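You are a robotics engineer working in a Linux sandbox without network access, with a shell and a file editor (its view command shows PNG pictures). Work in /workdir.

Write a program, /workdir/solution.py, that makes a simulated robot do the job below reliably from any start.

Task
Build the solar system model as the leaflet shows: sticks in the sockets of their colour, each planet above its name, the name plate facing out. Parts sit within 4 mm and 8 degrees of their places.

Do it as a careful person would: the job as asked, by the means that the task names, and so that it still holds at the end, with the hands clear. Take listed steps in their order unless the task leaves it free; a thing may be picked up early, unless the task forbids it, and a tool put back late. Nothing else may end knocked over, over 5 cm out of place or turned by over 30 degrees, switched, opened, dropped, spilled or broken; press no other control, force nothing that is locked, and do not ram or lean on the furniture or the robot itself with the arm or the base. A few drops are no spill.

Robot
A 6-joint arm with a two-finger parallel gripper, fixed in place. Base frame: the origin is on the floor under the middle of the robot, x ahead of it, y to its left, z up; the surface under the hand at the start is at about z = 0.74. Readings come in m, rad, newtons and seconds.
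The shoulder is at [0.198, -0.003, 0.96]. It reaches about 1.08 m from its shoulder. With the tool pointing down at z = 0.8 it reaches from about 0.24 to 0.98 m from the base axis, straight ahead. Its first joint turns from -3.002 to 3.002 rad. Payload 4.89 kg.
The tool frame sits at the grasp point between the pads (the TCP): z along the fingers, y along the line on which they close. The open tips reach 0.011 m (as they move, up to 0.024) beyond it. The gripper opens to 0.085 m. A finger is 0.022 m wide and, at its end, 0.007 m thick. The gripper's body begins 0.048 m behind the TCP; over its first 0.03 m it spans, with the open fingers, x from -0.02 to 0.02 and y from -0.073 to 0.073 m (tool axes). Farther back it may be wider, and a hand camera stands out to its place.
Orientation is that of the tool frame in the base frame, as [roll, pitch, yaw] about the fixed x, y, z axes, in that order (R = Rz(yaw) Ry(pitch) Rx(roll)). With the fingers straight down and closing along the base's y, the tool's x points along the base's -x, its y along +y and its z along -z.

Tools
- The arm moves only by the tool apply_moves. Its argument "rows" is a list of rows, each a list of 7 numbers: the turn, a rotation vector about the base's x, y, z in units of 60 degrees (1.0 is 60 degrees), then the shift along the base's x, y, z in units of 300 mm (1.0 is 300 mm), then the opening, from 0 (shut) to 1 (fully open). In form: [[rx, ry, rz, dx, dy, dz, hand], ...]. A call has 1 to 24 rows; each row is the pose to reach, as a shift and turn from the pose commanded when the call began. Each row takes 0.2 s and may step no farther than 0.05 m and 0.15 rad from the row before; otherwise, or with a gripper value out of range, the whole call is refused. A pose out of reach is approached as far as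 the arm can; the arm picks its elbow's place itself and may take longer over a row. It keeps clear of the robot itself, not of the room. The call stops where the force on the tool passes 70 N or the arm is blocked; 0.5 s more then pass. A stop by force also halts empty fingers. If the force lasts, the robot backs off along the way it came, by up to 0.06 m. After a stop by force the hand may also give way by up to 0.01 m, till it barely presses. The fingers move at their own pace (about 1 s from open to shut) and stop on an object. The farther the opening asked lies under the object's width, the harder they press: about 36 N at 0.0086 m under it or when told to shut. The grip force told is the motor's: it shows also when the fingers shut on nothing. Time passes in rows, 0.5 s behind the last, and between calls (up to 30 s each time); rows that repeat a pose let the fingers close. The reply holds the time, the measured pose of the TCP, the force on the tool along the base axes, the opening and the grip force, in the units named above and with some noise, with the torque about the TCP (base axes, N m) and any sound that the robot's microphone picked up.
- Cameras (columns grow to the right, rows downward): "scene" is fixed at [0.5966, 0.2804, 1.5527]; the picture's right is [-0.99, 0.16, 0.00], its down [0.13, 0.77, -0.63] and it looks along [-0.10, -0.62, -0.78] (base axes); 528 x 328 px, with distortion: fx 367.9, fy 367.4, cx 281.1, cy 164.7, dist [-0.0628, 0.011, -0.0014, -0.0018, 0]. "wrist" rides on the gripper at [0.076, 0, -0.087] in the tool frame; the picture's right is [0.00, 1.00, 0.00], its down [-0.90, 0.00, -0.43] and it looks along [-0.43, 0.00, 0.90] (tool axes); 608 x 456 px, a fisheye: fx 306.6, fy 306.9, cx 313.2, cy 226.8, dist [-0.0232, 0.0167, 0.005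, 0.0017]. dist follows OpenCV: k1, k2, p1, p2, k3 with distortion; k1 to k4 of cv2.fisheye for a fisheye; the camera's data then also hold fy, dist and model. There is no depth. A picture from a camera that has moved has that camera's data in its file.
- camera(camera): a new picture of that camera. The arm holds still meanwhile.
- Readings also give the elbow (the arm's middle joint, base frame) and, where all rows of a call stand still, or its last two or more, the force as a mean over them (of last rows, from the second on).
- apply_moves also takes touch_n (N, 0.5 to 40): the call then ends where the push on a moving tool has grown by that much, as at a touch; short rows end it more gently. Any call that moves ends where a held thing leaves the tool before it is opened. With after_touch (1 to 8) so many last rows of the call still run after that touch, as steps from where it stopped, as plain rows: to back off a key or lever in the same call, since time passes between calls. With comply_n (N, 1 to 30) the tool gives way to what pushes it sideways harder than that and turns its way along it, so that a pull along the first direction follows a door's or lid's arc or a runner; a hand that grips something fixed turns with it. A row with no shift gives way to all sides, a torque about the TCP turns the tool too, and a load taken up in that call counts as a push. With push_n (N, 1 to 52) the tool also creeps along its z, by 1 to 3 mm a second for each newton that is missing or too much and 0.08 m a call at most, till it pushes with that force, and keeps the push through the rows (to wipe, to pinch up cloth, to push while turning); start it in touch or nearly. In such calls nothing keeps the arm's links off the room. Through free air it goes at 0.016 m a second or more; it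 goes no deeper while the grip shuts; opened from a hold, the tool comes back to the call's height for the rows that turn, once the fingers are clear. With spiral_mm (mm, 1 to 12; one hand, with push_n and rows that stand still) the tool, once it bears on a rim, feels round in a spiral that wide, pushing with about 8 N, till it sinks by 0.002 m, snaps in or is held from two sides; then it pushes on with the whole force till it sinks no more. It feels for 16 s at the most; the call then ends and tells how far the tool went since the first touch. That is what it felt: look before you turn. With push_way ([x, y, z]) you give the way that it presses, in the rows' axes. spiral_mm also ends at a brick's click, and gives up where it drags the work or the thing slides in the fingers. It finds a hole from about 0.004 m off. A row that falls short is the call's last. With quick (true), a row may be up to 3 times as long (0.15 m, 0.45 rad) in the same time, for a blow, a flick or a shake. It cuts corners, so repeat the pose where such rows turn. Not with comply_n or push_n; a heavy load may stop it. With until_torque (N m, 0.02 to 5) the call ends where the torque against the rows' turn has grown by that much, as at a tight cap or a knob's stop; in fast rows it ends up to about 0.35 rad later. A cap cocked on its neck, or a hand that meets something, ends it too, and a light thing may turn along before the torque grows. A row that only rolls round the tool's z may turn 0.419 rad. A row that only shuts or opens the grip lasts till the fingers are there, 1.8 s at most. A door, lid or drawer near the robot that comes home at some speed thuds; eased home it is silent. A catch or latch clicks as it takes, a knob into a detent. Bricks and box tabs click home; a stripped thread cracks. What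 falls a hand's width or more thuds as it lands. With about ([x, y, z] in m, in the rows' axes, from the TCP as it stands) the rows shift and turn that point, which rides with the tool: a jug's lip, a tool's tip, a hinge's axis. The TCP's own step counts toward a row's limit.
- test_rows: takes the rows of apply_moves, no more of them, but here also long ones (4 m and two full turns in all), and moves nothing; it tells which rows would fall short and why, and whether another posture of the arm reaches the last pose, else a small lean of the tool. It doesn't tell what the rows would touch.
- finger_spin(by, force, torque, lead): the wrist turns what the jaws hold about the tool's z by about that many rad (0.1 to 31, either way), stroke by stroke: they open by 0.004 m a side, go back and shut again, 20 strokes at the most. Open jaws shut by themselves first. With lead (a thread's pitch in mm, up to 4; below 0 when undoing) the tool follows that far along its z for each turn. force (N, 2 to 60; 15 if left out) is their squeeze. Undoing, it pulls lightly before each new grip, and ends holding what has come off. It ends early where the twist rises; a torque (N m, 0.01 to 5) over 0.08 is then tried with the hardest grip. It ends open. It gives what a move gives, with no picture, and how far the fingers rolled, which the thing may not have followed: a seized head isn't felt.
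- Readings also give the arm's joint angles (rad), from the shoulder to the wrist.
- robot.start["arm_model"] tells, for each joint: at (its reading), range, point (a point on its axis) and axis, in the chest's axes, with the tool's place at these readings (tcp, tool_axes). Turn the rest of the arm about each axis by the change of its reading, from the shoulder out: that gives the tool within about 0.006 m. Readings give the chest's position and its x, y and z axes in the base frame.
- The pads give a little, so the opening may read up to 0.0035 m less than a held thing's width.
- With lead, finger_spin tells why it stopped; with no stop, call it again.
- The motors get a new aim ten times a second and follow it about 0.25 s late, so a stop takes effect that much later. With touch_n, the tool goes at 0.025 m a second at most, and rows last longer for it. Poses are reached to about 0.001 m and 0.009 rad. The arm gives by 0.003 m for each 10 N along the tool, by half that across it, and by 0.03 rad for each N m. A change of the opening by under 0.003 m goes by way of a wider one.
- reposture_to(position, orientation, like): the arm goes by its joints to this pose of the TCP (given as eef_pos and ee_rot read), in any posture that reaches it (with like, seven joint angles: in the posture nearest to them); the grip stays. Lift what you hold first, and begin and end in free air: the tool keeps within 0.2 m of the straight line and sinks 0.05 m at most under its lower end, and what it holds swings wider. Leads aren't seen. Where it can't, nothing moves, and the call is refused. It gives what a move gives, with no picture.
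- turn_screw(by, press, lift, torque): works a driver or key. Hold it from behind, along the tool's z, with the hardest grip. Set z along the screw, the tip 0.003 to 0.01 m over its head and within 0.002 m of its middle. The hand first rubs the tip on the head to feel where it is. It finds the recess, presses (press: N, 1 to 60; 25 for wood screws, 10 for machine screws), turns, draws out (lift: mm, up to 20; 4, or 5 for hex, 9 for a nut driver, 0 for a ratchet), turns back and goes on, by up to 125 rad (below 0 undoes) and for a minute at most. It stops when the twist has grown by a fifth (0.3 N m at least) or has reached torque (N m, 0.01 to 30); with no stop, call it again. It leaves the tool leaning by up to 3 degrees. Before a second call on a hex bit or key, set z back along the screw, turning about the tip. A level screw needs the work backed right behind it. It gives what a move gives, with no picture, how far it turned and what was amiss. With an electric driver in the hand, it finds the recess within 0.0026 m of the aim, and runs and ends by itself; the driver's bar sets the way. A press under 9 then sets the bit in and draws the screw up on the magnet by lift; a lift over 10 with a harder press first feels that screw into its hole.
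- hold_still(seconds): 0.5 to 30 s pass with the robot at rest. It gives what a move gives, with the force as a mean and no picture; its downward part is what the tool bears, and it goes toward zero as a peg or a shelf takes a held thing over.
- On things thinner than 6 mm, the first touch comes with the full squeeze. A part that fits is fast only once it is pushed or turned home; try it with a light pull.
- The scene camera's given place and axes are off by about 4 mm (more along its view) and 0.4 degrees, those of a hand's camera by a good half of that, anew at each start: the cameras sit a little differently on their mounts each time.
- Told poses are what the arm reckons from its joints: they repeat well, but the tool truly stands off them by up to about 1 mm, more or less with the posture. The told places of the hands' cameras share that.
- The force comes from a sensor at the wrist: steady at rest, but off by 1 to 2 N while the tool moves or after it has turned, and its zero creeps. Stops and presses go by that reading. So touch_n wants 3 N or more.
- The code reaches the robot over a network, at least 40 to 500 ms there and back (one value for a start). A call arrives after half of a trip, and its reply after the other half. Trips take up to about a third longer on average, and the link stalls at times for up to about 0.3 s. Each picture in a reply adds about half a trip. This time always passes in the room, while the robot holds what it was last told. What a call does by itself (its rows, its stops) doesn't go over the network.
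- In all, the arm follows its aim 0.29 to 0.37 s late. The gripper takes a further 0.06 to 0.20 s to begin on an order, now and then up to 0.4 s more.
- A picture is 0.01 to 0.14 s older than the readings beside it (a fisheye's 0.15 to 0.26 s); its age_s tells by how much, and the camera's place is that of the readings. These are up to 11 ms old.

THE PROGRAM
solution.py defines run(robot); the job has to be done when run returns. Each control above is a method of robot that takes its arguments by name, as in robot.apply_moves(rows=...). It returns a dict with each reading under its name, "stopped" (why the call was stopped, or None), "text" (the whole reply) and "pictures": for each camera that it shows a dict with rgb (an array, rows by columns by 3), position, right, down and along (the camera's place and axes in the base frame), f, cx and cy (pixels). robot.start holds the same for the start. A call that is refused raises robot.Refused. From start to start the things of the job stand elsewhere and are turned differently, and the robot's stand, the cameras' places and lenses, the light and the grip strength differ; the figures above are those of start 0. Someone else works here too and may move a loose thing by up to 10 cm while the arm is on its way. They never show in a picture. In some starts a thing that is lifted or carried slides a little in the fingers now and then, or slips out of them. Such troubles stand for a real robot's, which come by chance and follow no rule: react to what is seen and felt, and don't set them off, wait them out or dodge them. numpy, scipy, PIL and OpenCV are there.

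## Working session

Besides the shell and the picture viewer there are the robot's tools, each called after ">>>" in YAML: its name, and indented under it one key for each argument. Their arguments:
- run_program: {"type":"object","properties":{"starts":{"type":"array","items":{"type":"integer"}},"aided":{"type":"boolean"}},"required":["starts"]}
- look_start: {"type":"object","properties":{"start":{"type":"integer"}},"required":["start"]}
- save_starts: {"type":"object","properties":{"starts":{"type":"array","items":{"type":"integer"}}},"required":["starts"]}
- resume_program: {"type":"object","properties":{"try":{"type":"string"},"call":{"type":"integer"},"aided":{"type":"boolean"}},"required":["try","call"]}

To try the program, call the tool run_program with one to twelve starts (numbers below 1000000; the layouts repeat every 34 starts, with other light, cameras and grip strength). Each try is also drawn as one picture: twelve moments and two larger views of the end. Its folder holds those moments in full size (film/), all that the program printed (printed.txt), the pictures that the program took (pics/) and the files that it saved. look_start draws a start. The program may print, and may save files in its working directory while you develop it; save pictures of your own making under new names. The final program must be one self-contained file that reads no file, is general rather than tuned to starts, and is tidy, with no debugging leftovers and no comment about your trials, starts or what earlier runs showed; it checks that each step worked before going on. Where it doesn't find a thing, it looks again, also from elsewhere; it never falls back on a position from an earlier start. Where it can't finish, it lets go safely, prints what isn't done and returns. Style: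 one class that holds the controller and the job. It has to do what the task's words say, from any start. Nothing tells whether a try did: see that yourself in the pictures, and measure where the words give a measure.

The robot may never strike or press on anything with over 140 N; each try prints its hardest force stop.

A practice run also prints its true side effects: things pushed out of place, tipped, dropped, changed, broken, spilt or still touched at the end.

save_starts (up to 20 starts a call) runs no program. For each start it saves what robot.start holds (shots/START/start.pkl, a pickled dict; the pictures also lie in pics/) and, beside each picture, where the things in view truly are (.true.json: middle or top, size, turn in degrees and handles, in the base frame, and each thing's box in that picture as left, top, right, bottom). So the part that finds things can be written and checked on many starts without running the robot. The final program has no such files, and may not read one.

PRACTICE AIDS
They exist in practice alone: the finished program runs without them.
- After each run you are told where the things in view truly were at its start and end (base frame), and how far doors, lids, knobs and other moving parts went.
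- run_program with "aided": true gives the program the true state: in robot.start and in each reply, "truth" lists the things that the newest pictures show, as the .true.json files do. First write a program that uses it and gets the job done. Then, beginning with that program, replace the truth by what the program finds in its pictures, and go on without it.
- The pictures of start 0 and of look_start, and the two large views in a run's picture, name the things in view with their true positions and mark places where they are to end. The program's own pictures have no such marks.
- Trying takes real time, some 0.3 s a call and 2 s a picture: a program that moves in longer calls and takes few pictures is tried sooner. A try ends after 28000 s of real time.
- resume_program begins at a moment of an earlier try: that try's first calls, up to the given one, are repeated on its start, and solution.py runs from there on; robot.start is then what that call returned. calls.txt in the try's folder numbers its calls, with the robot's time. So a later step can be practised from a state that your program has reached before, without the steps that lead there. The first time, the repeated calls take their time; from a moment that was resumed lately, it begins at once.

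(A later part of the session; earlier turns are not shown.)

```bash
cd /workdir && cat src/30_motion.py src/40_vision.py
```

```text
    # ------------------------------------------------------------------ the arm

    @property
    def position(self):
        return np.array(self.reading["eef_pos"], float)

    @property
    def axes(self):
        return Rotation.from_euler("xyz", self.reading["ee_rot"]).as_matrix()

    @staticmethod
    def arm_lengths(start):
        model = start["arm_model"]
        points, tcp = np.array(model["point"]), np.array(model["tcp"])
        across, tool = np.array(model["axis"][1]), np.array(model["axis"][6])

        def span(a, b):
            return np.linalg.norm(np.cross(a - b, across))

        hand = (tcp - points[5]) @ tool
        return Bag(hub=points[0] + start["chest position"], upper=span(points[3], points[1]),
                   fore=span(points[4], points[3]), wrist=span(tcp - hand * tool, points[4]), hand=hand,
                   offset=(tcp - hand * tool - points[0]) @ across, limits=np.array(model["range"])[[0, 1, 3, 4, 5, 6]])

    def posture(self, position, axes):
        """The elbow-up joint angles for a pose and spheres along the wrist and forearm; None if out of reach."""
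        arm, tool = self.arm, axes[:, 2]
        wrist = position - arm.hand * tool - arm.hub
        radius = np.hypot(*wrist[:2])
        if radius < arm.offset + 0.01:
            return None
        swivel = np.arctan2(wrist[1], wrist[0]) - np.arcsin(arm.offset / radius)
        out, across, _ = self.spin(swivel).T
        link = self.unit(np.cross(tool, across))
        knuckle = wrist - arm.wrist * link
        reach, rise = knuckle @ out, knuckle[2]
        bend = (reach ** 2 + rise ** 2 - arm.upper ** 2 - arm.fore ** 2) / (2 * arm.upper * arm.fore)
        if abs(bend) >= 1:
            return None
        elbow = np.arccos(bend)
        shoulder = np.arctan2(reach, rise) - np.arctan2(arm.fore * np.sin(elbow), arm.upper + arm.fore * bend)
        joints = np.array([swivel, shoulder, elbow, shoulder + elbow + np.arctan2(link[2], link @ out),
                           np.arccos(tool @ across), np.arctan2(np.cross(axes[:, 0], link) @ tool, -link @ axes[:, 0])])
        if (joints < arm.limits[:, 0] + 0.08).any() or (joints > arm.limits[:, 1] - 0.08).any():
            return None
        forearm_end = knuckle - arm.offset * across
        elbow_spot = arm.upper * (np.sin(shoulder) * out + np.cos(shoulder) * UP)
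        spots = [wrist, wrist - 0.03 * tool, knuckle, knuckle - 0.03 * link, knuckle - arm.offset / 2 * across,
                 forearm_end - 0.02 * across, *np.linspace(forearm_end, elbow_spot, 7)]
        return Bag(joints=joints, heading=swivel - joints[5], links=arm.hub + spots)

    @staticmethod
    def link_clearance(posture, spheres):
        tall = spheres[spheres[:, 2] > posture.links[:, 2].min() - 0.15]
        distance = np.linalg.norm(posture.links[:, None] - tall[:, :3], axis=2) - tall[:, 3]
        return min(distance.min(initial=1.0), posture.links[:, 2].min() - DISC_Z) - 0.055

    def lean_and_heading(self, position, axes):
        """An orientation as a lean from straight down and a heading that counts the wrist's winding."""
        lean = self.swing(-UP, axes[:, 2])
        forward = -lean.T @ axes[:, 0]
        heading = np.arctan2(forward[1], forward[0])
        posture = self.posture(position, axes)
        joints = self.reading["joint angles"]
        wound = posture.heading if posture else joints[0] - joints[6]
        return self.turn_vector(lean), wound + self.wrap(heading - wound)

    def crossing(self, start, goal, step):
        """Poses from one pose to another, straight where that keeps away from the robot's stand."""
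        (lean0, heading0), (lean1, heading1) = self.lean_and_heading(*start), self.lean_and_heading(*goal)
        angle = np.linalg.norm(lean1 - lean0) + abs(heading1 - heading0)
        count = int(max(np.linalg.norm(goal[0] - start[0]) / step, angle / 0.135)) + 1
        hub = self.arm.hub[:2]
        least = min(0.36, np.linalg.norm(start[0][:2] - hub), np.linalg.norm(goal[0][:2] - hub))
        poses = []
        for t in np.arange(1, count + 1) / count:
            position = start[0] + t * (goal[0] - start[0])
            position[:2] = hub + (position[:2] - hub) * max(1, least / np.linalg.norm(position[:2] - hub))
            axes = self.turn(lean0 + t * (lean1 - lean0)) @ self.downward(heading0 + t * (heading1 - heading0))
            poses.append((position, axes))
        return poses

    @staticmethod
    def straight(start, goal, axes, step):
        count = int(np.linalg.norm(goal - start) / step) + 1
        return [(start + (goal - start) * k / count, axes) for k in range(1, count + 1)]

    def route(self, start, goal, boxes, spheres, step=0.04, margin=0.02):
        """The poses up, across and down, at the least height that keeps clear; None if the arm cannot follow."""
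        for height in np.arange(max(start[0][2], goal[0][2]), 1.25, 0.02):
            over = [np.append(pose[0][:2], height) for pose in (start, goal)]
            poses = self.crossing((over[0], start[1]), (over[1], goal[1]), step)
            if any(self.clearance(*pose, boxes, spheres) < margin or self.headroom(*pose, boxes) < margin for pose in poses):
                continue
            postures = [self.posture(*pose) for pose in poses]
            if None in postures:
                return None
            if all(self.link_clearance(posture, spheres) > 0.01 for posture in postures):
                rise = self.straight(start[0], over[0], start[1], step) if height > start[0][2] + 0.002 else []
                sink = self.straight(over[1], goal[0], goal[1], step) if height > goal[0][2] else []
                return rise, poses, sink
        return None

    def rows(self, poses, origin):
        """The poses as rows for the robot; a turn goes on growing past half a circle."""
        rows, last = [], np.zeros(3)
        for position, axes in poses:
            turn = self.turn_vector(axes @ origin[1].T)
            last = min(turn, turn - 2 * np.pi * self.unit(turn), key=lambda way: np.linalg.norm(way - last))
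            rows.append(np.array([*last / np.radians(60), *(position - origin[0]) / 0.3, self.opening / FULL_GAP]).tolist())
        return rows

    def reachable(self, poses):
        """Asks the robot whether it can follow these poses from where it stands."""
        picked = [poses[k] for k in np.linspace(0, len(poses) - 1, min(24, len(poses))).round().astype(int)]
        try:
            return "fall short" not in self.robot.test_rows(rows=self.rows(picked, (self.position, self.axes)))["text"]
        except self.robot.Refused:
            return False

    def follow(self, poses, rest=0, **options):
        """Moves through the poses, then rests for so many rows. Tells whether it got through."""
        origin = (self.position, self.axes)
        poses = list(poses) + [poses[-1]] * rest
        for first in range(0, len(poses), 24):
            batch = poses[first:first + 24]
            self.reading = self.robot.apply_moves(rows=self.rows(batch, origin), **options)
            if self.reading["stopped"] or "out of reach" in self.reading["text"]:
                return False
            origin = batch[-1]
        return True

    def slide(self, position, axes=None, step=0.02, rest=0, **options):
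        """A short straight move."""
        axes = self.axes if axes is None else axes
        change = self.turn_vector(axes @ self.axes.T)
        count = int(max(np.linalg.norm(position - self.position) / step, np.linalg.norm(change) / 0.1)) + 1
        poses = [(self.position + t * (position - self.position), self.turn(t * change) @ self.axes)
                 for t in np.arange(1, count + 1) / count]
        return self.follow(poses, rest, **options)

    def set_opening(self, gap):
        self.opening = float(np.clip(gap, 0, FULL_GAP))
        self.follow([(self.position, self.axes)])

    def carried_boxes(self, held):
        """The hand with what it holds."""
        if held is None:
            return self.hand_boxes(self.opening)
        spheres = self.part_spheres(self.altered(held.part, centre=held.centre, axes=held.axes))
        spheres = spheres[np.linspace(0, len(spheres) - 1, min(len(spheres), 16)).round().astype(int)]
        return np.vstack([self.hand_boxes(held.width), spheres[:, [0, 1, 2, 0, 1, 2, 3]]])

    def travel(self, position, axes, gap=FULL_GAP, onward=0.0):
        """Goes to a pose over all that is in the way, if the arm can also go on down from there by so much.

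        An empty hand opens to the gap on the way across."""
        boxes, step = self.carried_boxes(self.held), 0.025
        if self.held is None:
            boxes, step = np.vstack([boxes, self.hand_boxes(gap)[:8]]), 0.04
        legs = self.route((self.position, self.axes), (position, axes), boxes, self.obstacles(), step)
        if legs is None or not self.reachable([*legs[0], *legs[1], *legs[2], (position - onward * UP, axes)]):
            return False
        rise, across, sink = legs
        if self.held is None and gap != self.opening:
            if rise and not self.follow(rise):
                return False
            rise, across, self.opening = [], across + across[-1:] * (5 - len(across)), gap
        return self.follow(rise + across + sink, rest=2)

    def room(self, option, spheres):
        """How much room the hand and arm have at an option's pose and on the way straight up from it."""
        position, axes = option.position, option.axes
        posture = self.posture(position, axes)
        if posture is None or self.inside("table", position + axes @ CAMERA) < -0.18:
            return -1.0
        room = self.link_clearance(posture, spheres)
        for rise in (0, 0.015, 0.035, 0.06, 0.09, 0.12):
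            if room > 0:
                room = min(room, self.clearance(position + rise * UP, axes, option.boxes, spheres))
        return room

    def ranked(self, options, spheres, least=0.001, ample=0.012):
        """The options (Bags of position, axes, gap, boxes and cost) that have room, the best first."""
        heading = self.lean_and_heading(self.position, self.axes)[1]
        queue = [(option.cost, number, False, option) for number, option in enumerate(options)]
        heapq.heapify(queue)
        while queue:
            cost, number, rated, option = heapq.heappop(queue)
            if rated:
                yield option
                continue
            option.room = self.room(option, spheres)
            if option.room > least:
                cost += 3 * max(0.0, 1 - option.room / ample) ** 2
                cost += 0.08 * abs(self.lean_and_heading(option.position, option.axes)[1] - heading)
                heapq.heappush(queue, (cost, number, True, option))

    def go_over(self, options, rise):
        """Goes to so high over the first of the options that the arm can reach, and gives that option."""
        holding = self.held is not None
        for _, option in zip(range(20), options):
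            if self.travel(option.position + rise * UP, option.axes, option.gap, rise):
                return option
            if holding and not self.still_holding():
                break
        return None
    # ------------------------------------------------------------------ pictures

    def look(self, camera="wrist"):
        return self.make_view(self.robot.camera(camera=camera)["pictures"][camera], camera == "wrist")

    def make_view(self, picture, on_hand):
        rgb = picture["rgb"].astype(np.float32)
        logs = np.log(cv2.GaussianBlur(rgb, (0, 0), 1.0) + 6)
        view = Bag(lens=picture, on_hand=on_hand, tool=(self.position, self.axes), maps={},
                   sharp=cv2.GaussianBlur(rgb, (0, 0), 0.6), chroma=logs[..., [0, 2]] - logs[..., [1]], light=logs.mean(2),
                   free=np.zeros(rgb.shape[:2], np.float32))
        view.free[3:-3, 3:-3] = 1
        view.grain = np.median(np.linalg.norm(np.diff(view.sharp[60:260:2, 150:450], axis=1), axis=2))
        if on_hand:
            self.mask_hand(view, self.reading["finger_gap"])
        return view

    def mask_hand(self, view, gap):
        """Marks the fingers, the palm and the dark corners as telling nothing."""
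        y, z = gap / 2, self.finger_reach(gap)
        pad = [(0.011, y, z), (0.011, y + 0.008, z), (0.011, y + 0.015, z - 0.013), (0.011, y + 0.015, z - 0.04), (0.011, y, z - 0.04)]
        links = [(0.0195, y + 0.001, z - 0.04), (0.0195, y + 0.032, z - 0.042), (0.0195, 0.075, -0.06),
                 (0.0195, 0.075, -0.09), (0.0195, 0.007, -0.08)]
        palm = [(0.021, 0.0, -0.053), (0.021, 0.025, -0.053), (0.03, 0.04, -0.075), (0.03, 0.04, -0.1), (0.03, 0.0, -0.1)]
        for shape in (pad, links, palm):
            for side in (1, -1):
                spots = np.vstack([np.array(shape) * [face, side, 1] for face in (1, -1)])
                pixels = self.project(view, view.tool[0] + spots @ view.tool[1].T)
                cv2.fillConvexPoly(view.free, cv2.convexHull(pixels.round().astype(np.int32)), 0)
        rows, columns = np.indices(view.free.shape)
        view.free[np.hypot(columns - view.lens["cx"], rows - view.lens["cy"]) > 1.03 * view.lens["f"]] = 0

    def camera_pose(self, view, mount=None):
        """The camera's place and axes, with the hand camera's mounting error taken out."""
        lens = view.lens
        eye, frame = np.array(lens["position"], float), np.array([lens["right"], lens["down"], lens["along"]], float).T
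        if not view.on_hand:
            return eye, frame
        mount, tool = self.mount if mount is None else mount, view.tool[1]
        return eye + tool @ mount[:3], self.turn(tool @ mount[3:]) @ frame

    def project(self, view, points, mount=None):
        eye, frame = self.camera_pose(view, mount)
        x, y, z = np.moveaxis((points - eye) @ frame, -1, 0)
        lens, k = view.lens, view.lens["dist"]
        if lens["model"] == "fisheye":
            radius = np.hypot(x, y) + 1e-12
            angle = np.arctan2(radius, z)
            square = angle * angle
            scale = angle * (1 + square * (k[0] + square * (k[1] + square * (k[2] + square * k[3])))) / radius
            u, v = x * scale, y * scale
        else:
            x, y = x / np.maximum(z, 1e-3), y / np.maximum(z, 1e-3)
            square = np.minimum(x * x + y * y, 2.0)
            scale = 1 + square * (k[0] + square * (k[1] + square * k[4]))
            u = x * scale + 2 * k[2] * x * y + k[3] * (square + 2 * x * x)
            v = y * scale + 2 * k[3] * x * y + k[2] * (square + 2 * y * y)
        return np.stack([lens["f"] * u + lens["cx"], lens["fy"] * v + lens["cy"]], -1)

    @staticmethod
    def sample(image, pixels, method=cv2.INTER_LINEAR):
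        """The image's values at pixels of shape (n, 2) or (n, m, 2); 0 outside it."""
        grid = np.clip(pixels, -10, 5000).astype(np.float32)
        values = cv2.remap(image, grid if grid.ndim == 3 else grid[None], None, method)
        return values if grid.ndim == 3 else values[0]

    def likeness(self, view, colour):
        """How much each pixel looks like the colour, from 0 to 1. "foreign" is any colour but those of the surfaces."""
        if colour not in view.maps:
            chroma = view.chroma - self.tint

            def bell(name, along=0.25, across=0.13):
                wanted = np.array(COLOURS[name], np.float32)
                size = np.linalg.norm(wanted)
                u, v = wanted / size if size else (1.0, 0.0)
                paler, aside = size - chroma[..., 0] * u - chroma[..., 1] * v, chroma[..., 1] * u - chroma[..., 0] * v
                if size > VIVID:
                    paler = np.maximum(paler, -0.35 * paler)
                return np.exp(-0.5 * ((paler / (0.028 + along * size)) ** 2 + (aside / (0.028 + across * size)) ** 2))

            surfaces = [name for name in ("table", "wood", "navy") if name != colour]
            if colour == "foreign":
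                like = np.prod([(1 - bell(name, 0.15, 0.06)) ** 2 for name in surfaces], axis=0)
            else:
                like = np.maximum(bell(colour), bell(SECOND_SHADE.get(colour, colour)))
                like = like * np.prod([1 - bell(name, 0.06, 0.02) for name in surfaces], axis=0)
            view.maps[colour] = like.astype(np.float32)
        return view.maps[colour]

    def evidence(self, views, colour, points):
        """The likeness at points of shape (n, m, 3), over the views that show them; near views count most."""
        total, weights = 0.0, 1e-3
        for view in views:
            pixels = self.project(view, points)
            weight = self.sample(view.free, pixels) / ((points - self.camera_pose(view)[0]) ** 2).sum(-1)
            total, weights = total + weight * self.sample(self.likeness(view, colour), pixels), weights + weight
        return (total / weights).astype(np.float32)

    @staticmethod
    def plane(centre, count, step, z):
        offsets = np.arange(-count, count + 1) * step
        x, y = np.meshgrid(centre[0] + offsets, centre[1] + offsets, indexing="ij")
        return np.stack([x, y, np.full_like(x, z)], -1)

    def search(self, views, marks, centre, span, yaws, step, wanted=1, allowed=None):
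        """Slides a pattern over the table. Marks are (colour, weight, points at one height).

        Gives the best few (pose, score). With allowed, a test of places, heights count from the ground."""
        count = int(span / step)
        border = int(max(np.hypot(*spots[:, :2].T).max() for _, _, spots in marks) / step) + 2
        layers = {}
        for colour, _, spots in marks:
            if (colour, spots[0, 2]) not in layers:
                points = self.plane(centre, 2 * (count + border), step / 2, spots[0, 2])
                points[..., 2] += self.ground(points) if allowed else 0
                fine = self.evidence(views, colour, points)
                layers[colour, spots[0, 2]] = cv2.GaussianBlur(fine, (0, 0), 1.0)[::2, ::2].copy()
        places, size = self.plane(centre, count, step, TABLE_Z), 2 * count + 1
        best, best_yaw = np.full((size, size), -9.0), np.zeros((size, size))
        for yaw in yaws:
            score = np.zeros((size, size), np.float32)
            for colour, weight, spots in marks:
                layer = layers[colour, spots[0, 2]]
                cells = np.round(spots @ self.spin(yaw)[:2].T / step).astype(int) + border
                score += sum(layer[i:i + size, j:j + size] for i, j in cells) * (weight / len(cells))
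            best_yaw[score > best] = yaw
            best = np.maximum(best, score)
        if allowed:
            best[~allowed(places)] = -9
        found = []
        for _ in range(wanted):
            cell = np.unravel_index(best.argmax(), best.shape)
            found.append((np.array([*places[cell][:2], best_yaw[cell], 0.0]), best[cell]))
            best[np.linalg.norm(places - places[cell], axis=2) < 0.025] = -9
        return found

    @staticmethod
    def in_sight(eye, points, spheres):
        """Which of the points can be seen from the eye past the spheres."""
        rays, spots = points - eye, spheres[:, :3] - eye
        lengths = np.linalg.norm(rays, axis=1, keepdims=True)
        along = (rays / lengths) @ spots.T
        hit = ((spots ** 2).sum(1) - along ** 2 < spheres[:, 3] ** 2) & (along > 0) & (along < lengths)
        return ~hit.any(1)

    def find_edges(self, view, outline, colour, reach, mount, spheres):
        """For each point of an outline, the best edge within so many pixels along its normal.

        Rows of (pixel, normal, visible, found, how much more the inside has the colour than the outside)."""
        pixels = self.project(view, outline[:, :3], mount)
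        tangent = self.unit(self.project(view, outline[:, :3] + 1e-4 * outline[:, 3:6], mount) - pixels)
        normal = np.column_stack([-tangent[:, 1], tangent[:, 0]])
        steps = np.arange(-np.ceil(reach) - 1, np.ceil(reach) + 1.1, 0.5)
        strip = pixels[:, None] + steps[:, None] * normal[:, None]
        profile = self.sample(view.sharp, strip, cv2.INTER_CUBIC)
        slope = np.linalg.norm(profile[:, 2:] - profile[:, :-2], axis=-1)
        steps, strip = steps[1:-1], strip[:, 1:-1]
        merit = np.sqrt(slope) * np.exp(-0.3 * (steps / reach) ** 2)
        contrast = np.zeros_like(merit)
        if colour:
            like, shift = self.likeness(view, colour), 2.2 * normal[:, None]
            contrast = self.sample(like, strip - shift) - self.sample(like, strip + shift)
            merit *= 0.15 + np.clip(contrast, 0, 1)
        peak = (slope[:, 1:-1] >= slope[:, :-2]) & (slope[:, 1:-1] >= slope[:, 2:])
        rows, best = np.arange(len(pixels)), 1 + np.argmax(merit[:, 1:-1] * peak, 1)
        before, at, after = (slope[rows, best + k] for k in (-1, 0, 1))
        offset = steps[best] + 0.25 * np.clip((before - after) / np.minimum(before - 2 * at + after, -1e-6), -1, 1)
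        shown = outline[:, 6] * (np.minimum(*(self.sample(view.free, pixels + k * normal) for k in (-2.5, 2.5))) > 0.9)
        if spheres is not None:
            shown *= self.in_sight(self.camera_pose(view)[0], outline[:, :3], spheres)
        found = shown * peak.any(1) * np.clip(at / view.grain - 1.2, 0, 1)
        return np.column_stack([pixels + offset[:, None] * normal, normal, shown, found, contrast[:, len(steps) // 2]])

    def fit(self, views, shape, guess, spread, reach, spheres=None, with_mount=False):
        """Fits shape(values, eye) -> [(outline, colour)] to the edges in the views, past the spheres.

        The guess may be off by about reach. With with_mount, the last six values are the camera's mounting
        error. Gives the values, the share of the visible outline that lies on edges, and its colour contrast."""
        guess, spread = np.array(guess, float), np.array(spread, float)
        values = guess.copy()

        def outlines(x):
            mount = x[-6:] if with_mount else None
            return [(view, shape(x, self.camera_pose(view, mount)[0]), mount) for view in views]

        def misses(x):
            pixels = np.vstack([self.project(view, np.vstack([outline[:, :3] for outline, _ in pieces]), mount)
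                                for view, pieces, mount in outlines(x)])
            return ((pixels - edges[:, :2]) * edges[:, 2:4]).sum(1)

        for share in (1, 0.7, 0.45, 0.25, 0.1, 0):
            edges, scales = [], []
            for view, pieces, mount in outlines(values):
                distance = np.linalg.norm(pieces[0][0][:, :3].mean(0) - self.camera_pose(view)[0])
                pixels = 2 + share * min(reach * view.lens["f"] / distance, 30)
                for outline, colour in pieces:
                    edges.append(self.find_edges(view, outline, colour, pixels, mount, spheres))
                    scales.append(np.full(len(outline), 0.2 * pixels))
            edges, scales = np.vstack(edges), np.concatenate(scales)
            miss = misses(values)
            slopes = [(misses(values + nudge) - miss) * 100 for nudge in np.diag(spread) / 100]
            swelling = np.full(len(miss), 0.3)
            slopes, change = np.column_stack([*slopes, swelling]), np.zeros(len(values) + 1)
            for _ in range(8):
                weights = edges[:, 5] / (1 + ((miss + slopes @ change) / scales) ** 2)
                change = -np.linalg.solve(slopes.T @ (slopes * weights[:, None]) + np.eye(len(change)),
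                                          slopes.T @ (weights * miss) + np.append((values - guess) / spread, 0))
            values = values + change[:-1] * spread
        hits, visible = edges[:, 5] * (np.abs(miss + slopes @ change) < 0.8), max(edges[:, 4].sum(), 12)
        return Bag(values=values, share=hits.sum() / visible, contrast=edges[:, 4] @ edges[:, 6] / visible)
```

```bash
cd /workdir && cat src/50_survey.py src/60_parts.py
```

```text
    # ------------------------------------------------------------------ the things on the table

    def thing_marks(self, name):
        """The pattern of colours by which a thing is found."""
        def rim(size, z, count=8):
            return self.polygon(self.corners(*size, z), count)[:, :3]

        def circle(centre, radius, count):
            return self.arc(np.array(centre, float), UP, radius, count)[:, :3]

        if name == "base":
            marks = [("navy", 1, circle([0, 0, DISC_Z], 0.123, 24)), ("navy", -1, circle([0, 0, DISC_Z], 0.152, 24))]
            return marks + [(colour, 0.25, np.array([self.socket_spot(n, RIM_Z - 0.004) for n in SOCKETS if SOCKETS[n][2] == colour]))
                            for colour in ("red", "yellow", "green", "blue")]
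        if name == "leaflet":
            sheet = [("paper", 0.25, self.leaflet_spots(np.linspace(-0.2, 0.2, 9), up)) for up in (0.008, 0.285)]
            sheet += [("paper", 0.25, self.leaflet_spots([-0.11, 0.02, 0.06, 0.18], 0.045))]
            discs = [("navy", 0.4, self.leaflet_spots([-0.06, -0.03, 0.10, 0.125], 0.035)),
                     ("navy", 0.4, self.leaflet_spots([-0.18, -0.15, -0.09, 0.0, 0.08, 0.16], 0.205))]
            return sheet + discs + [("table", 0.3, np.column_stack([np.linspace(-0.2, 0.2, 9), np.full((9, 2), (-0.015, TABLE_Z))]))]
        size = np.array(SIZES[name])
        if name == "table":
            return [("table", 1, rim(size - 0.04, TABLE_Z, 14)), ("table", -1, rim(size + 0.04, TABLE_Z, 14))]
        if name == "bin":
            return [("paper", 0.6, rim(size - 0.02, BIN_Z)), ("table", -0.4, rim(size - 0.02, BIN_Z)),
                    ("paper", -0.3, rim(size + 0.05, BIN_Z)), ("cloth", 0.6, rim(size / 3, 0.81, 3))]
        marks = [("wood", 1, rim(size - 0.02, BOARD_Z)), ("wood", -1, rim(size + 0.02, BOARD_Z))]
        if name == "tray":
            return marks + [("cream", 0.25, circle([0, PEDESTAL_Y, 0.76], 0.025, 10))]
        return marks + [(colour, 0.15, np.array([[x, y, 0.785] for c, x, y in CUPS if c == colour]))
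                        for colour in ("red", "yellow", "green", "blue")]

    def thing_outline(self, name, pose, eye):
        if name == "base":
            pieces = [(self.arc(self.place_in(pose, [0, 0, DISC_Z]), UP, DISC_RADIUS, 100), "navy")]
            filled = [part.seat for part in self.parts if part.done]
            rims = []
            for socket in SOCKETS:
                top, extra = self.place_in(pose, self.socket_spot(socket, RIM_Z)), 0.002 * (socket == "Sun")
                if socket in filled:
                    rims.append(self.rod_outline(top - 0.02 * UP, top, 0.009 + 1.5 * extra, eye, 5, (False, False)))
                else:
                    rims += [self.arc(top, UP, 0.0051 + extra, 12), self.arc(top, UP, 0.009 + 1.5 * extra, 10, top - eye, 1.4)]
            return pieces + [(np.vstack(rims), None)]
        if name == "leaflet":
            corners = self.leaflet_spots(np.array([-1, 1, 1, -1]) * LEAFLET_WIDTH / 2, np.array([0, 0, 1, 1]) * LEAFLET_HEIGHT)
            return [(self.polygon(self.place_in(pose, corners), 25), "paper")]
        z, colour = dict(table=(TABLE_Z, "table"), bin=(BIN_Z, "paper")).get(name, (BOARD_Z, "wood"))
        return [(self.polygon(self.place_in(pose, self.corners(*SIZES[name], z)), 25), colour)]

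    def fit_thing(self, name, views, pose, reach):
        return self.fit(views, lambda x, eye: self.thing_outline(name, x, eye), pose, [0.01, 0.01, 0.05, 0.0003], reach)

    def find_thing(self, name, views, centre, span, yaws=np.radians(np.arange(0, 360, 4))):
        """Searches for a thing around a place, first coarsely, and notes its pose. Tells whether it was found."""
        marks = self.thing_marks(name)
        (pose, _), = self.search(views, marks, centre, span, yaws, 0.02 if name == "table" else 0.01)
        (pose, score), = self.search(views, marks, pose, 0.024, pose[2] + np.radians(np.arange(-8, 8.1, 1)), 0.004)
        fit = self.fit_thing(name, views, pose, 0.008)
        self.note("find", name, fit.values, score, fit.share)
        if score < 0.35:
            return False
        self.things[name] = fit.values
        return True

    def bearing(self, spot):
        return np.arctan2(*(spot[:2] - self.arm.hub[:2])[::-1])

    def view_from_above(self, spot):
        """A picture of a spot from high up, as near over it as the arm reaches."""
        heading, distance = self.bearing(spot), np.linalg.norm(spot[:2] - self.arm.hub[:2])
        for radius in np.clip(distance + 0.03, (0.36, 0.45, 0.45), (0.8, 0.72, 0.6)):
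            position = np.append(self.arm.hub[:2] + radius * self.spin(heading)[:2, 0], OVERVIEW_Z)
            if self.travel(position, self.downward(heading, np.clip(2.2 * (distance + 0.03 - radius), 0, 0.5) - 0.2)):
                break
        return self.look()

    def overview(self):
        """Pictures of the whole table top."""
        spots = [(-0.33, -0.15, 0), (-0.02, -0.22, 0), (0.15, 0.02, 0), (0.44, 0.06, 0), (0.4, -0.22, 0)]
        spots = self.place_in(self.things["table"], spots)
        if np.linalg.norm(spots[-1, :2] - self.position[:2]) < np.linalg.norm(spots[0, :2] - self.position[:2]):
            spots = spots[::-1]
        return [self.view_from_above(spot) for spot in spots]

    def balance_colours(self, views):
        """Takes the colour of the table around the base as the reference for all others."""
        spots = self.arc(self.place_in(self.things["base"], [0, 0, TABLE_Z]), UP, DISC_RADIUS + 0.03, 300)[:, :3]
        seen = [self.project(view, spots) for view in views]
        tints = np.vstack([self.sample(view.chroma, pixels)[self.sample(view.free, pixels) > 0.9]
                           for view, pixels in zip(views, seen)])
        tint = np.array(TABLE_TINT)
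        for reach in (0.15, 0.1, 0.06, 0.04):
            near = np.linalg.norm(tints - tint, axis=1) < reach
            tint = np.median(tints[near], 0) if near.sum() > 10 else tint
        self.tint = tint.astype(np.float32)
        for view in views:
            view.maps.clear()

    def calibrate(self):
        """Looks at the base with the hand turned several ways, which tells how the camera sits on the hand."""
        centre = self.place_in(self.things["base"], [0, 0, 0.88])
        away = self.bearing(centre) - 0.25
        views = []
        for turn, pitch, rise in ((2.6, 0, 0), (1.3, 0, 0.04), (0, 0, 0), (0, -0.4, 0.08), (-1.3, 0, 0), (-2.6, 0, 0.04)):
            axes = self.downward(away + turn, pitch)
            if self.travel(centre + rise * UP - 0.01 * axes[:, 0], axes):
                views.append(self.look())
        if len(views) < 3:
            return False
        self.balance_colours(views)
        spread = [0.005, 0.005, 0.02, 0.0004] + [0.003] * 3 + [0.005] * 3
        fit = self.fit(views, lambda x, eye: self.thing_outline("base", x, eye),
                       np.append(self.things["base"], self.mount), spread, 0.005, with_mount=True)
        self.note("calibrate", fit.values, fit.share, self.tint)
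        if fit.share < 0.6:
            return False
        self.things["base"], self.mount = fit.values[:4], fit.values[4:]
        return True

    def survey(self):
        """Finds the table, the base and the other large things. Gives pictures of the whole table, or None."""
        pictures = self.robot.start["pictures"]
        views = [self.make_view(pictures[name], name == "wrist") for name in pictures]
        self.rise()
        for bearing in (None, -0.6, 0.4, -1.5, 1.3):
            if bearing is not None:
                views.append(self.view_from_above(self.arm.hub + 0.55 * self.spin(bearing)[:, 0]))
            if self.find_thing("base", views, np.array([0.45, 0.0]), 0.75):
                break
        else:
            return None
        base = self.things["base"]
        views = [view for view in views if view.on_hand] + [self.view_from_above(base)]
        if not self.find_thing("base", views[-1:], base, 0.15):
            return None
        self.balance_colours(views)
        if not self.find_thing("table", views, base, 0.45, np.radians(np.arange(0, 180, 3))):
            return None
        if self.local("table", self.arm.hub)[1] > 0:
            self.things["table"][2] += np.pi
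        views = self.overview()
        table = self.things["table"] = self.fit_thing("table", views, self.things["table"], 0.02).values
        if not all([self.find_thing(name, views, table, 0.6) for name in ("base", "rack", "tray", "leaflet")]):
            return None
        self.find_thing("bin", views, table, 0.6, table[2] + np.radians([-8, -4, 0, 4, 8, 82, 86, 90, 94, 98]))
        if not self.calibrate():
            return None
        for view in views:
            view.maps.clear()
        for name in ("rack", "tray"):
            self.things[name] = self.fit_thing(name, views, self.things[name], 0.004).values
        return views


    # ------------------------------------------------------------------ finding and measuring the parts

    def list_parts(self):
        """The parts in the order of the leaflet. Those that the kit keeps in a holder are expected there."""
        cups = {colour: [(x, y) for c, x, y in CUPS if c == colour] for colour in STICKS}
        rack, tray = self.things["rack"], self.things["tray"]

        def part(kind, name, colour, seat, radius, half, centre=None, axes=np.eye(3)):
            return Bag(kind=kind, name=name, colour=colour, seat=seat, radius=radius, half=half, centre=centre, axes=axes,
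                       views=[], not_at=[], kept=centre is not None, doubted=False, done=False)

        def stick(seat):
            colour = SOCKETS[seat][2]
            radius, length = STICKS[colour]
            centre = self.place_in(rack, [*cups[colour].pop(), BOARD_Z + length / 2])
            return part("stick", f"{colour} stick of {seat}", colour, seat, radius, length / 2, centre)

        def ball(seat):
            colour, radius, _ = BALLS[seat]
            return part("ball", seat, colour, seat, radius, np.sqrt(radius ** 2 - FLAT_RADIUS ** 2))

        planets = ("Mars", "Mercury", "Earth", "Venus", "Saturn", "Jupiter", "Neptune", "Uranus")
        ring = part("ring", "ring", "cream", "Saturn", RING_OUTER, RING_THICKNESS / 2, self.place_in(tray, [0, PEDESTAL_Y, 0.7585]))
        plate = part("plate", "name plate", "white", None, PLATE[0] / 2, PLATE[2] / 2,
                     self.place_in(rack, [0, HOLDER_Y, BOARD_Z + PLATE[2] / 2]), self.spin(rack[2]))
        return [*map(stick, planets), *map(ball, planets), ring, stick("Sun"), ball("Sun"), plate]

    def part_outline(self, part, centre, axes, eye):
        axis = axes[:, 2]
        if part.kind == "stick":
            half = (part.half - STICK_BEVEL) * axis
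            return self.rod_outline(centre - half, centre + half, 0.95 * part.radius, eye, 20)
        if part.kind == "plate":
            outline = self.box_outline(centre, axes, PLATE, np.where((eye - part.centre) @ part.axes > 0, 1, -1))
            if part.kept or part.done:
                outline[:, 6] = outline[:, 2] > centre[2] - 0.002
            return outline
        facing = axis if (eye - part.centre) @ part.axes[:, 2] > 0 else -axis
        if part.kind == "ring":
            far = centre - eye
            return np.vstack([self.arc(centre + part.half * facing, facing, RING_OUTER, 24, far, 1.5),
                              self.arc(centre - part.half * facing, facing, RING_OUTER, 24, -far, 1.5),
                              self.arc(centre + part.half * facing, -facing, RING_INNER, 16, -far, 1.5)])
        outline = self.ball_outline(centre, part.radius, eye)
        if part.name != "Saturn":
            return outline
        middle = centre - COLLAR_DROP * axis
        collar = self.arc(middle, facing, COLLAR_RADIUS, 48)
        rays = self.unit(outline[:, :3] - eye)
        crossings = eye + rays * ((middle - eye) @ axis / (rays @ axis + 1e-9))[:, None]
        outline[:, 6] = np.linalg.norm(crossings - middle, axis=1) > COLLAR_RADIUS
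        collar[:, 6] = self.in_sight(eye, 2 * collar[:, :3] - eye, np.array([[*centre, part.radius]]))
        return np.vstack([outline, collar])

    def fit_part(self, part, views, shift, turn=(1e-3, 1e-3, 1e-3), reach=0.004, frame=np.eye(3), pivot=None):
        """A copy of the part, fitted to the views. It may shift along the frame's axes and turn about them by so much."""
        pivot = part.centre if pivot is None else pivot

        def pose(x):
            change = self.turn(frame @ x[3:])
            return pivot + change @ (part.centre - pivot) + frame @ x[:3], change @ part.axes

        spheres = self.obstacles(part.name)
        apart = np.linalg.norm(spheres[:, :3] - part.centre, axis=1)
        spheres = spheres[(apart < 0.2) & (spheres[:, 2] > part.centre[2] - max(part.half, part.radius))]
        fit = self.fit(views, lambda x, eye: [(self.part_outline(part, *pose(x), eye), part.colour)],
                       np.zeros(6), [*shift, *turn], reach, spheres)
        centre, axes = pose(fit.values)
        return self.altered(part, centre=centre, axes=axes, share=fit.share, contrast=fit.contrast)

    def part_patterns(self, part):
        """The ways in which a part may rest: (marks, height of its centre over the ground, axes, yaws to try)."""
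        radius, colour = part.radius, part.colour
        lying, yaws = self.turn([np.pi / 2, 0, 0]), np.radians(np.arange(0, 180, 6))

        def circle(size, height, count=12):
            return self.arc(height * UP, UP, size, count)[:, :3]

        def rim(width, depth, height):
            return self.polygon(self.corners(width, depth, height), 8)[:, :3]

        if part.kind == "ball":
            inner, outer = circle(0.7 * radius, radius), circle(radius + 0.007, radius, 20)
            marks = [(colour, 0.3, circle(0.35 * radius, radius)), (colour, 0.7, inner), (colour, -1, outer),
                     ("foreign", 0.2, inner), ("foreign", -0.3, outer)]
            return [(marks, radius - 0.0005, np.eye(3), [0])]
        if part.kind == "ring":
            marks = [(colour, 1, circle(0.025, 0.005, 20)), (colour, -0.5, circle(0.035, 0.005, 20)), (colour, -0.5, circle(0.013, 0.005))]
            return [(marks, part.half, np.eye(3), [0])]
        if part.kind == "plate":
            return [([(colour, 1, rim(0.06, 0.024, 0.005)), (colour, -1, rim(0.08, 0.044, 0.005))], PLATE[1] / 2, lying, yaws),
                    ([(colour, 1, rim(0.06, 0.001, 0.028)), (colour, -1, rim(0.08, 0.03, 0.028))], part.half, np.eye(3), yaws)]
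        flat = [(colour, 1, rim(0.001, 1.8 * part.half, radius)), (colour, -1, rim(2 * radius + 0.012, 2 * part.half + 0.012, radius))]
        upright = [mark for height in np.linspace(0.7, 1.9, 4) * part.half
                   for mark in ((colour, 0.25, circle(0.001, height, 2)), (colour, -0.25, circle(radius + 0.008, height)))]
        return [(flat, radius, lying, yaws), (upright, part.half, np.eye(3), [0])]

    def unexplained(self, view, part):
        """The view without the other parts, the sockets, the leaflet and the bin."""
        spheres = self.obstacles(part.name, "rack", "tray")
        spheres = spheres[np.abs(spheres[:, 2] + spheres[:, 3] - DISC_Z) > 1e-3 + abs(self.things["base"][3])]
        eye, frame = self.camera_pose(view)
        spheres = spheres[self.unit(spheres[:, :3] - eye) @ frame[:, 2] > 0.3]
        sizes = 1.1 * view.lens["f"] * spheres[:, 3] / np.linalg.norm(spheres[:, :3] - eye, axis=1) + 1
        free = view.free.copy()
        for (u, v), size in zip(self.project(view, spheres[:, :3]), sizes):
            cv2.circle(free, (round(u), round(v)), round(size), 0, -1)
        return self.altered(view, free=free)

    def peg_at(self, spot):
        """The top of the tray's peg at this spot, or None."""
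        pegs = self.place_in(self.things["tray"], [(x, y, PEG_Z) for x, y in PEGS])
        return next((peg for peg in pegs if np.linalg.norm(peg[:2] - spot[:2]) < 0.009), None)

    def resting_centre(self, part, spot, height):
        """Where the centre of a part at this spot lies: at this height over the ground, or on a peg of the tray."""
        peg = self.peg_at(spot) if part.kind == "ball" else None
        if peg is None:
            return np.append(spot[:2], self.ground(spot[:3]) + height)
        return peg + (part.half - BALLS[part.name][2]) * UP

    def find_part(self, part, views, centre, span):
        """Searches the views for a part around a place and notes the likeliest pose. Tells whether there was one."""
        def allowed(places):
            free = self.inside("table", places) > 0
            for name in self.things.keys() & {"leaflet", "bin"}:
                free &= self.inside(name, places) < -0.004
            for spot in part.not_at:
                free &= np.linalg.norm(places[..., :2] - spot[:2], axis=-1) > 0.015
            return free

        masked, best = [self.unexplained(view, part) for view in views], None
        for marks, height, axes, yaws in self.part_patterns(part):
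            for pose, score in self.search(masked, marks, centre, span, yaws, 0.004, 4, allowed):
                if score > 0.12:
                    guess = self.altered(part, centre=self.resting_centre(part, pose, height), axes=self.spin(pose[2]) @ axes)
                    near = sorted(views, key=lambda view: np.linalg.norm(self.camera_pose(view)[0] - guess.centre))[:3]
                    turn = (1e-3,) * 3 if part.kind == "ball" else (0.03, 0.03, 0.1)
                    found = self.fit_part(guess, near, (0.005, 0.005, 0.001), turn, 0.006)
                    found.merit = found.share * (score + max(found.contrast, 0))
                    self.note("   candidate", part.name, found.centre, score, found.share, found.contrast, found.merit)
                    if best is None or found.merit > best.merit:
                        best = found
        if best is None or best.merit < 0.15:
            return False
        part.centre, part.axes = best.centre, best.axes
        return True
```

```bash
cd /workdir && cat src/62_axis.py src/65_study.py src/90_job.py
```

```text
    # ------------------------------------------------------------------ which way round a part lies

    @staticmethod
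    def directions(count):
        """Directions spread evenly over the sphere, from the top down."""
        z, angle = 1 - (2 * np.arange(count) + 1) / count, np.pi * (3 - 5 ** 0.5) * np.arange(count)
        return np.column_stack([np.sqrt(1 - z * z) * np.cos(angle), np.sqrt(1 - z * z) * np.sin(angle), z])

    def surface(self, view, part, spots, normals):
        """The light and colour at spots on a part, and how squarely the view shows each (0 if it is hidden)."""
        eye, pixels = self.camera_pose(view)[0], self.project(view, spots)
        facing = np.maximum((self.unit(eye - spots) * normals).sum(-1), 0) * (self.sample(view.free, pixels) > 0.9)
        spheres, ray = self.obstacles(part.name), self.unit(part.centre - eye)
        spheres = spheres[np.linalg.norm(np.cross(spheres[:, :3] - eye, ray), axis=1) < spheres[:, 3] + 1.2 * part.radius]
        facing[facing > 0] *= self.in_sight(eye, spots[facing > 0], spheres + [0, 0, 0, 0.001])
        return self.sample(view.light, pixels), self.sample(view.chroma, pixels) - self.tint, facing

    def pole_marks(self, part, views, poles):
        """For directions from a ball's centre: how much it looks like the hole there, like a white cap, and how well it is seen."""
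        first = self.unit(np.cross(poles, [0.31, 0.9, 0.3]))
        angles = np.arange(8)[:, None] * np.pi / 4
        around = np.cos(angles) * first[:, None] + np.sin(angles) * np.cross(poles, first)[:, None]
        bore, poles = STICKS[SOCKETS[part.name][2]][0], poles[:, None]
        wide = min((bore + 0.004) / part.radius, 0.75)
        normals = wide * around + np.sqrt(1 - wide ** 2) * poles
        inner = part.centre + part.half * poles + bore * around * np.tile([[0.3], [0.75]], (4, 1))
        hole, cap, shown = 0.0, 0.0, 0.0
        for view in views:
            light, chroma, facing = self.surface(view, part, inner, poles)
            light_around, chroma_around, facing_around = self.surface(view, part, part.centre + part.radius * normals, normals)
            visible = facing_around > 0.2
            weight = np.maximum(facing.min(1) - 0.25, 0) * (visible.sum(1) > 3)
            darker = light_around - light.mean(1, keepdims=True)
            change = np.linalg.norm(chroma_around - chroma.mean(1, keepdims=True), axis=2)
            bare = np.clip(2 + 8 * chroma[..., 0].mean(1), 0, 1)[:, None]
            for_hole = np.sort(np.where(visible, darker + bare * np.minimum(change, 0.5), 9), axis=1)[:, 1]
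            for_cap = np.exp(-(np.linalg.norm(chroma[:, ::2] - COLOURS["white"], axis=2).mean(1) / 0.25) ** 2)
            for_cap *= np.sort(np.where(visible, change * (darker < 0), 9), axis=1)[:, 1] > 0.3
            hole, cap, shown = hole + weight * for_hole, cap + weight * for_cap, shown + weight
        return hole / (shown + 0.1), cap / (shown + 0.1), shown

    def band_axis(self, part, views):
        """The upper pole of a ball's painted bands, and the share of the pattern on it that they explain."""
        normals, patterns = [], []
        for view in views:
            spots = self.directions(5000)
            light, chroma, facing = self.surface(view, part, part.centre + part.radius * spots, spots)
            spots, values = spots[facing > 0.4], np.column_stack([light, 1.5 * chroma])[facing > 0.4]
            if len(spots) > 200:
                x, y, z = spots.T
                smooth = np.column_stack([x ** a * y ** b * z ** c for a in range(5) for b in range(5 - a) for c in range(5 - a - b)])
                values = values - smooth @ np.linalg.lstsq(smooth, values, rcond=1e-4)[0]
                normals.append(spots)
                patterns.append(np.clip(values / values.std(), -2.5, 2.5))
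        if not normals:
            return UP, 0.0
        normals, patterns = np.vstack(normals), np.vstack(patterns)

        def explained(axis):
            zones = (np.arccos(np.clip(normals @ axis, -1, 1)) / 0.06).astype(int)
            return sum((np.bincount(zones, values) ** 2 / (np.bincount(zones) + 20)).sum() for values in patterns.T)

        axis = max(self.directions(1600)[:800], key=explained)
        axis = max(self.unit(axis + 0.06 * self.directions(60) * np.linspace(0.2, 1, 3)[:, None, None]).reshape(-1, 3), key=explained)
        return axis * np.sign(axis[2]), explained(axis) / (patterns ** 2).sum()

    def ball_axis(self, part, views):
        """The direction from a ball's hole to its top, and whether the views leave no doubt of it."""
        if self.peg_at(part.centre) is not None:
            return UP, True
        poles = self.directions(3000)[:2300]
        hole, cap, shown = self.pole_marks(part, views, poles)
        pole, share = self.band_axis(part, views) if part.name in BANDED else (UP, 0.0)
        self.note("    marks", hole.max(), -poles[hole.argmax()], cap.max(), poles[cap.argmax()], share, pole)
        if share > 0.2:
            ends = [(end, poles @ end > np.cos(0.17)) for end in (pole, -pole) if end[2] > -0.45]
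            for end, near in ends:
                if hole[near].max() > 0.55:
                    return -end, True
            for end, near in ends:
                if shown[near].min() > 0.35 and hole[near].max() < 0.4:
                    return end, True
            return pole, False
        if part.name == "Earth" and cap.max() > 0.55:
            return poles[cap.argmax()], True
        if hole.max() > 0.62:
            return -poles[hole.argmax()], True
        if len(views) == 1:
            return part.axes[:, 2], False
        over_flat = part.centre[2] - self.ground(part.centre) - part.half
        if over_flat < max(0.55 * (part.radius - part.half), 0.0012) and not part.doubted:
            return UP, False
        hidden = shown + 0.05 * poles @ part.axes[:, 2] + 9 * (np.abs(poles[:, 2] + 0.4) > 0.03)
        return -poles[hidden.argmin()], False

    def plate_axes(self, part, views):
        """The plate's axes with its text upright on the face toward -y; if no text shows, it is on a face that is not seen."""
        strip = np.array([(x, -PLATE[1] / 2, z) for x in np.linspace(-0.025, 0.025, 40) for z in (0.0045, 0.006, 0.0075)])
        ways = sorted((part.axes * signs for signs in ((1, 1, 1), (-1, -1, 1), (-1, 1, -1), (1, -1, -1))), key=lambda axes: axes[2, 2] < -0.5)
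        inks = np.full(4, 0.1)
        for number, axes in enumerate(ways):
            seen = [self.surface(view, part, part.centre + strip @ axes.T, -axes[:, 1]) for view in views]
            inks[number] = max((light[facing > 0.3].std() for light, _, facing in seen if (facing > 0.3).mean() > 0.6), default=0.1)
        self.note("    ink", inks)
        return ways[inks.argmax()]

    @staticmethod
    def is_seen(fitted):
        return fitted.share > 0.35 and fitted.contrast > 0.05 and fitted.share + fitted.contrast > 0.7

    def look_at(self, part, headings, pitch, slant):
        """A close picture of a part, which lies at this slant from the fingers' direction; None if there is no room."""
        others, options = self.obstacles(part.name), []
        boxes = self.hand_boxes(FULL_GAP)
        for rank, distance in enumerate((0.165, 0.19, 0.22, 0.26, 0.31)):
            for heading in headings:
                for cost, tilt in ((0, pitch), (1.5, pitch - 0.25), (2, pitch + 0.2)):
                    axes = self.downward(heading, tilt)
                    eye = part.centre - distance * axes @ [-np.sin(slant), 0, np.cos(slant)]
                    option = Bag(position=eye - axes @ CAMERA, axes=axes, gap=FULL_GAP, boxes=boxes, cost=cost + 0.4 * rank)
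                    if self.headroom(option.position, axes, boxes) > 0.018 and self.in_sight(eye, part.centre[None], others)[0]:
                        options.append(option)
        return self.go_over(self.ranked(options, self.obstacles(), 0.012, 0.02), 0) and self.look()

    def refit(self, part, views, reach):
        """Brings a ball's pose up to date from the views. Tells whether it is seen, and whether its top is known."""
        shift = (0.005, 0.005, 0.002 if len(views) == 1 else 0.004)
        fitted = self.fit_part(part, views, shift, reach=reach)
        for _ in range(3 if part.name == "Saturn" else 1):
            axis, sure = self.ball_axis(fitted, views)
            fitted.axes = self.settled(part, axis)
            fitted = self.fit_part(fitted, views, shift, reach=0.004)
        self.note("  refit", part.name, len(views), fitted.centre, fitted.axes[:, 2], sure, fitted.share, fitted.contrast)
        if self.is_seen(fitted):
            part.centre, part.axes = fitted.centre, fitted.axes
        return self.is_seen(fitted), sure

    def settled(self, part, axis):
        """The axes of a ball that is left with its top this way: it drops on to its flat foot if that is nearly down."""
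        return self.swing(UP, UP if axis[2] > part.half / part.radius else axis)

    def carve(self, part, views):
        """A copy of the part, posed along the space that all the views show in its colour."""
        step, size = 0.0025, max(part.half, part.radius)
        points = np.array([self.plane(part.centre, int(size / step) + 10, step, z) for z in TABLE_Z + np.arange(0.001, 0.03 + 2 * size, step)])
        total, weights = 0.4 * np.log(0.1), 0.4
        for view in views:
            pixels = self.project(view, points.reshape(len(points), -1, 3))
            weight = self.sample(self.unexplained(view, part).free, pixels)
            total, weights = total + weight * np.log(0.05 + self.sample(self.likeness(view, part.colour), pixels)), weights + weight
        solid = np.exp(total / weights).reshape(points.shape[:3]) * (points[..., 2] > self.ground(points))
        inside = solid >= 0.5 * solid.max()
        lumps = ndimage.label(ndimage.binary_dilation(inside, iterations=3))[0][inside]
        spots = points[inside][lumps == np.bincount(lumps).argmax()]
        thin, _, long = np.linalg.eigh((spots - spots.mean(0)).T @ (spots - spots.mean(0)))[1].T
        axes = dict(stick=(thin, np.cross(long, thin), long), ring=(long, np.cross(thin, long), thin))
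        axes = np.column_stack(axes.get(part.kind, (long, thin, np.cross(long, thin))))
        return self.altered(part, centre=np.percentile(spots @ axes, [3, 97], axis=0).mean(0) @ axes.T, axes=axes)

    def study_ball(self, part, views):
        """Adds pictures from the sides until it is plain where the ball's hole is. Tells whether the ball is seen."""
        seen = self.refit(part, views, 0.008)[0]
        if not seen and self.find_part(part, views, part.centre, 0.12):
            seen = self.refit(part, views, 0.005)[0]
        if seen:
            for view in self.side_views(part, part.axes[:, 2] * (-1 if part.name in BANDED and part.axes[2, 2] > 0 else 1)):
                views.append(view)
                seen, sure = self.refit(part, views, 0.004)
                if sure or not seen:
                    break
        return seen

    def study_shape(self, part, views):
        """Adds pictures from all sides and fits a stick, the ring or the plate to them. Tells whether it is seen."""
        views += self.side_views(part, part.axes[:, 1] + 0.5 * part.axes[:, 0])
        guesses = [part, self.fit_part(part, views[:1], (0.005, 0.005, 0.001), (0.01, 0.01, 0.1), 0.008), self.carve(part, views)]
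        fits = [self.fit_part(guess, views, (0.004,) * 3, (0.1,) * 3, reach) for guess, reach in zip(guesses, (0.003, 0.003, 0.007))]
        for fitted in fits:
            self.note("  shape", part.name, len(views), fitted.centre, fitted.axes[:, 2], fitted.share, fitted.contrast)
        fitted = max(fits, key=lambda fit: fit.share + fit.contrast)
        fitted = self.fit_part(fitted, views, (0.002,) * 3, (0.05,) * 3, 0.002)
        if self.is_seen(fitted):
            part.centre, part.axes = fitted.centre, self.plate_axes(fitted, views) if part.kind == "plate" else fitted.axes
        return self.is_seen(fitted)

    def side_views(self, part, toward):
        """Pictures of a part from four sides, where there is room; the first looks this way unless that is steep."""
        first = np.arctan2(toward[1], toward[0]) if np.hypot(*toward[:2]) > 0.5 else self.lean_and_heading(self.position, self.axes)[1]
        return filter(None, (self.look_at(part, first + np.radians([side, side - 20, side + 20]), 0.35, 0.65) for side in (0, 90, 180, 270)))

    def study(self, part):
        """Looks at a part from above and from the sides to tell exactly how it lies. Tells whether it is there."""
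        expected, ball = part.centre, part.kind == "ball"
        views = [self.look_at(part, np.radians(np.arange(0, 360, 30)), 0, 0.3 if ball else 0.5) or self.view_from_above(expected)]
        if (self.study_ball if ball else self.study_shape)(part, views):
            part.views = views
            return True
        part.not_at += [expected, part.centre]
        return False

    # ------------------------------------------------------------------ the job

    def move_thing(self, name, pose):
        """Notes a thing's new pose, and that the parts which it carries went with it."""
        old, self.things[name] = self.things[name], pose
        for part in self.parts:
            if part.done if name == "base" else part.kept and (part.kind == "ring") == (name == "tray"):
                part.centre = self.place_in(pose, (part.centre - [old[0], old[1], old[3]]) @ self.spin(old[2]))
                part.axes = self.spin(pose[2] - old[2]) @ part.axes

    def follow_thing(self, name, views):
        """Finds a thing again near where it was."""
        old = self.things[name]
        if self.find_thing(name, views, old, 0.15, old[2] + np.radians(np.arange(-40, 41, 4))):
            new, self.things[name] = self.things[name], old
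            self.move_thing(name, new)

    def look_again(self):
        """Goes over the table again and notes what has been moved. Gives the pictures."""
        views = self.overview()
        for name in ("base", "rack", "tray"):
            self.follow_thing(name, views)
        return views

    def look_around(self, spot):
        """Pictures of a spot from three sides, from just above everything."""
        return [self.look() for heading in self.bearing(spot) + np.radians([-120, 0, 120])
                if self.travel(np.append(spot[:2], 0.97), self.downward(heading))]

    def find_again(self, part):
        """Looks for a part that is not where it was thought to be, near there first."""
        near = [] if part.centre is None else self.look_around(part.centre)
        views = near + self.look_again()
        if part.kept and self.is_seen(self.fit_part(part, views, (0.002, 0.002, 0.0005), (0.03,) * 3)):
            return True
        part.kept = False
        if self.find_part(part, views, part.centre, 0.2) if near else False:
            return True
        if self.find_part(part, views, self.things["table"], 0.62):
            return True
        part.not_at = []
        return False

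    def is_in_place(self, part, views):
        """Whether a part is seen to sit in its place, in these views or else in new ones from other sides."""
        heading = self.lean_and_heading(self.position, self.axes)[1]
        for side in (None, 90, -90, 180):
            if side is not None:
                views = [self.look_at(part, heading + np.radians([side, side - 30, side + 30]), 0.2, 0.65)]
            if views[0] is not None:
                fitted = self.fit_seated(part, views)
                self.note("check", part.name, fitted.centre - self.seat(part)[0], fitted.axes[:, 2], fitted.share, fitted.contrast)
                if self.is_seen(fitted) and np.linalg.norm(fitted.centre - self.seat(part)[0]) < 0.004 and fitted.axes[2, 2] > np.cos(0.12):
                    part.centre, part.axes = fitted.centre, fitted.axes
                    return True
        return False

    def install(self, part):
        """Brings one part to its place, turning it upright on the table first where it needs that."""
        known, failures = part.centre is not None, 0
        for _ in range(16):
            if failures > 5 or self.reading["clock"] > TIME_LIMIT:
                return
            if not known and not self.find_again(part):
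                failures += 2
                continue
            known = (part.kept and part.kind != "plate" or self.study(part)) and self.pick(part)
            if not known:
                failures += 1
            elif self.held.direct and self.insert(part):
                part.done = True
                part.done = known = self.is_in_place(part, [self.look()])
                if part.done:
                    return
                failures += 1
            elif self.still_holding():
                failures += self.held.direct
                part.doubted = self.held.direct and not part.doubted
                self.put_aside()
            else:
                known = False

    def put_aside(self):
        """Frees the hand by standing the held part on the table."""
        for _ in range(3):
            if self.still_holding() and not self.set_down(self.held.upward):
                self.rise()
        if self.still_holding():
            raise RuntimeError(f"there is no way to put down the {self.held.part.name}")

    def rise(self):
        self.slide(np.append(self.position[:2], max(self.position[2], OVERVIEW_Z)), step=0.03)

    def inspect(self):
        """Looks the model over from four sides and notes the parts that no longer sit in their places."""
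        self.follow_thing("base", [self.view_from_above(self.things["base"])])
        centre, views = self.place_in(self.things["base"], [0, 0, 0.95]), []
        for heading in self.bearing(centre) + np.radians([-135, -45, 45, 135]):
            axes = self.downward(heading, 0.15)
            if self.travel(centre - 0.1 * self.spin(heading)[:, 0], axes):
                views.append(self.look())
        for part in reversed(self.parts):
            hidden = part.kind == "stick" and any(other.done and self.support(other) is part for other in self.parts)
            if part.done and not hidden:
                part.done = self.is_in_place(part, views or [None])

    def assemble(self):
        views = self.survey() or self.survey()
        if views is None:
            raise RuntimeError("the kit was not found on the table")
        self.parts = self.list_parts()
        for part in self.parts:
            if part.centre is None:
                self.find_part(part, views, self.things["table"], 0.62)
        for _ in range(3):
            for part in self.parts:
                under = self.support(part)
                if not part.done and (under is None or under.done):
                    self.install(part)
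            self.inspect()
            if all(part.done for part in self.parts):
                return

    def build(self):
        """Does the job, leaves the hand empty and high, and tells what is not done."""
        for step in (self.assemble, self.put_aside, self.rise):
            try:
                step()
            except (RuntimeError, self.robot.Refused) as trouble:
                print(f"Stopped: {trouble}")
        missing = [part.name for part in self.parts if not part.done] if self.parts else ["the whole model"]
        print("Not done: " + ", ".join(missing) if missing else "The model is complete.")

    def note(self, *what):
        pass
```

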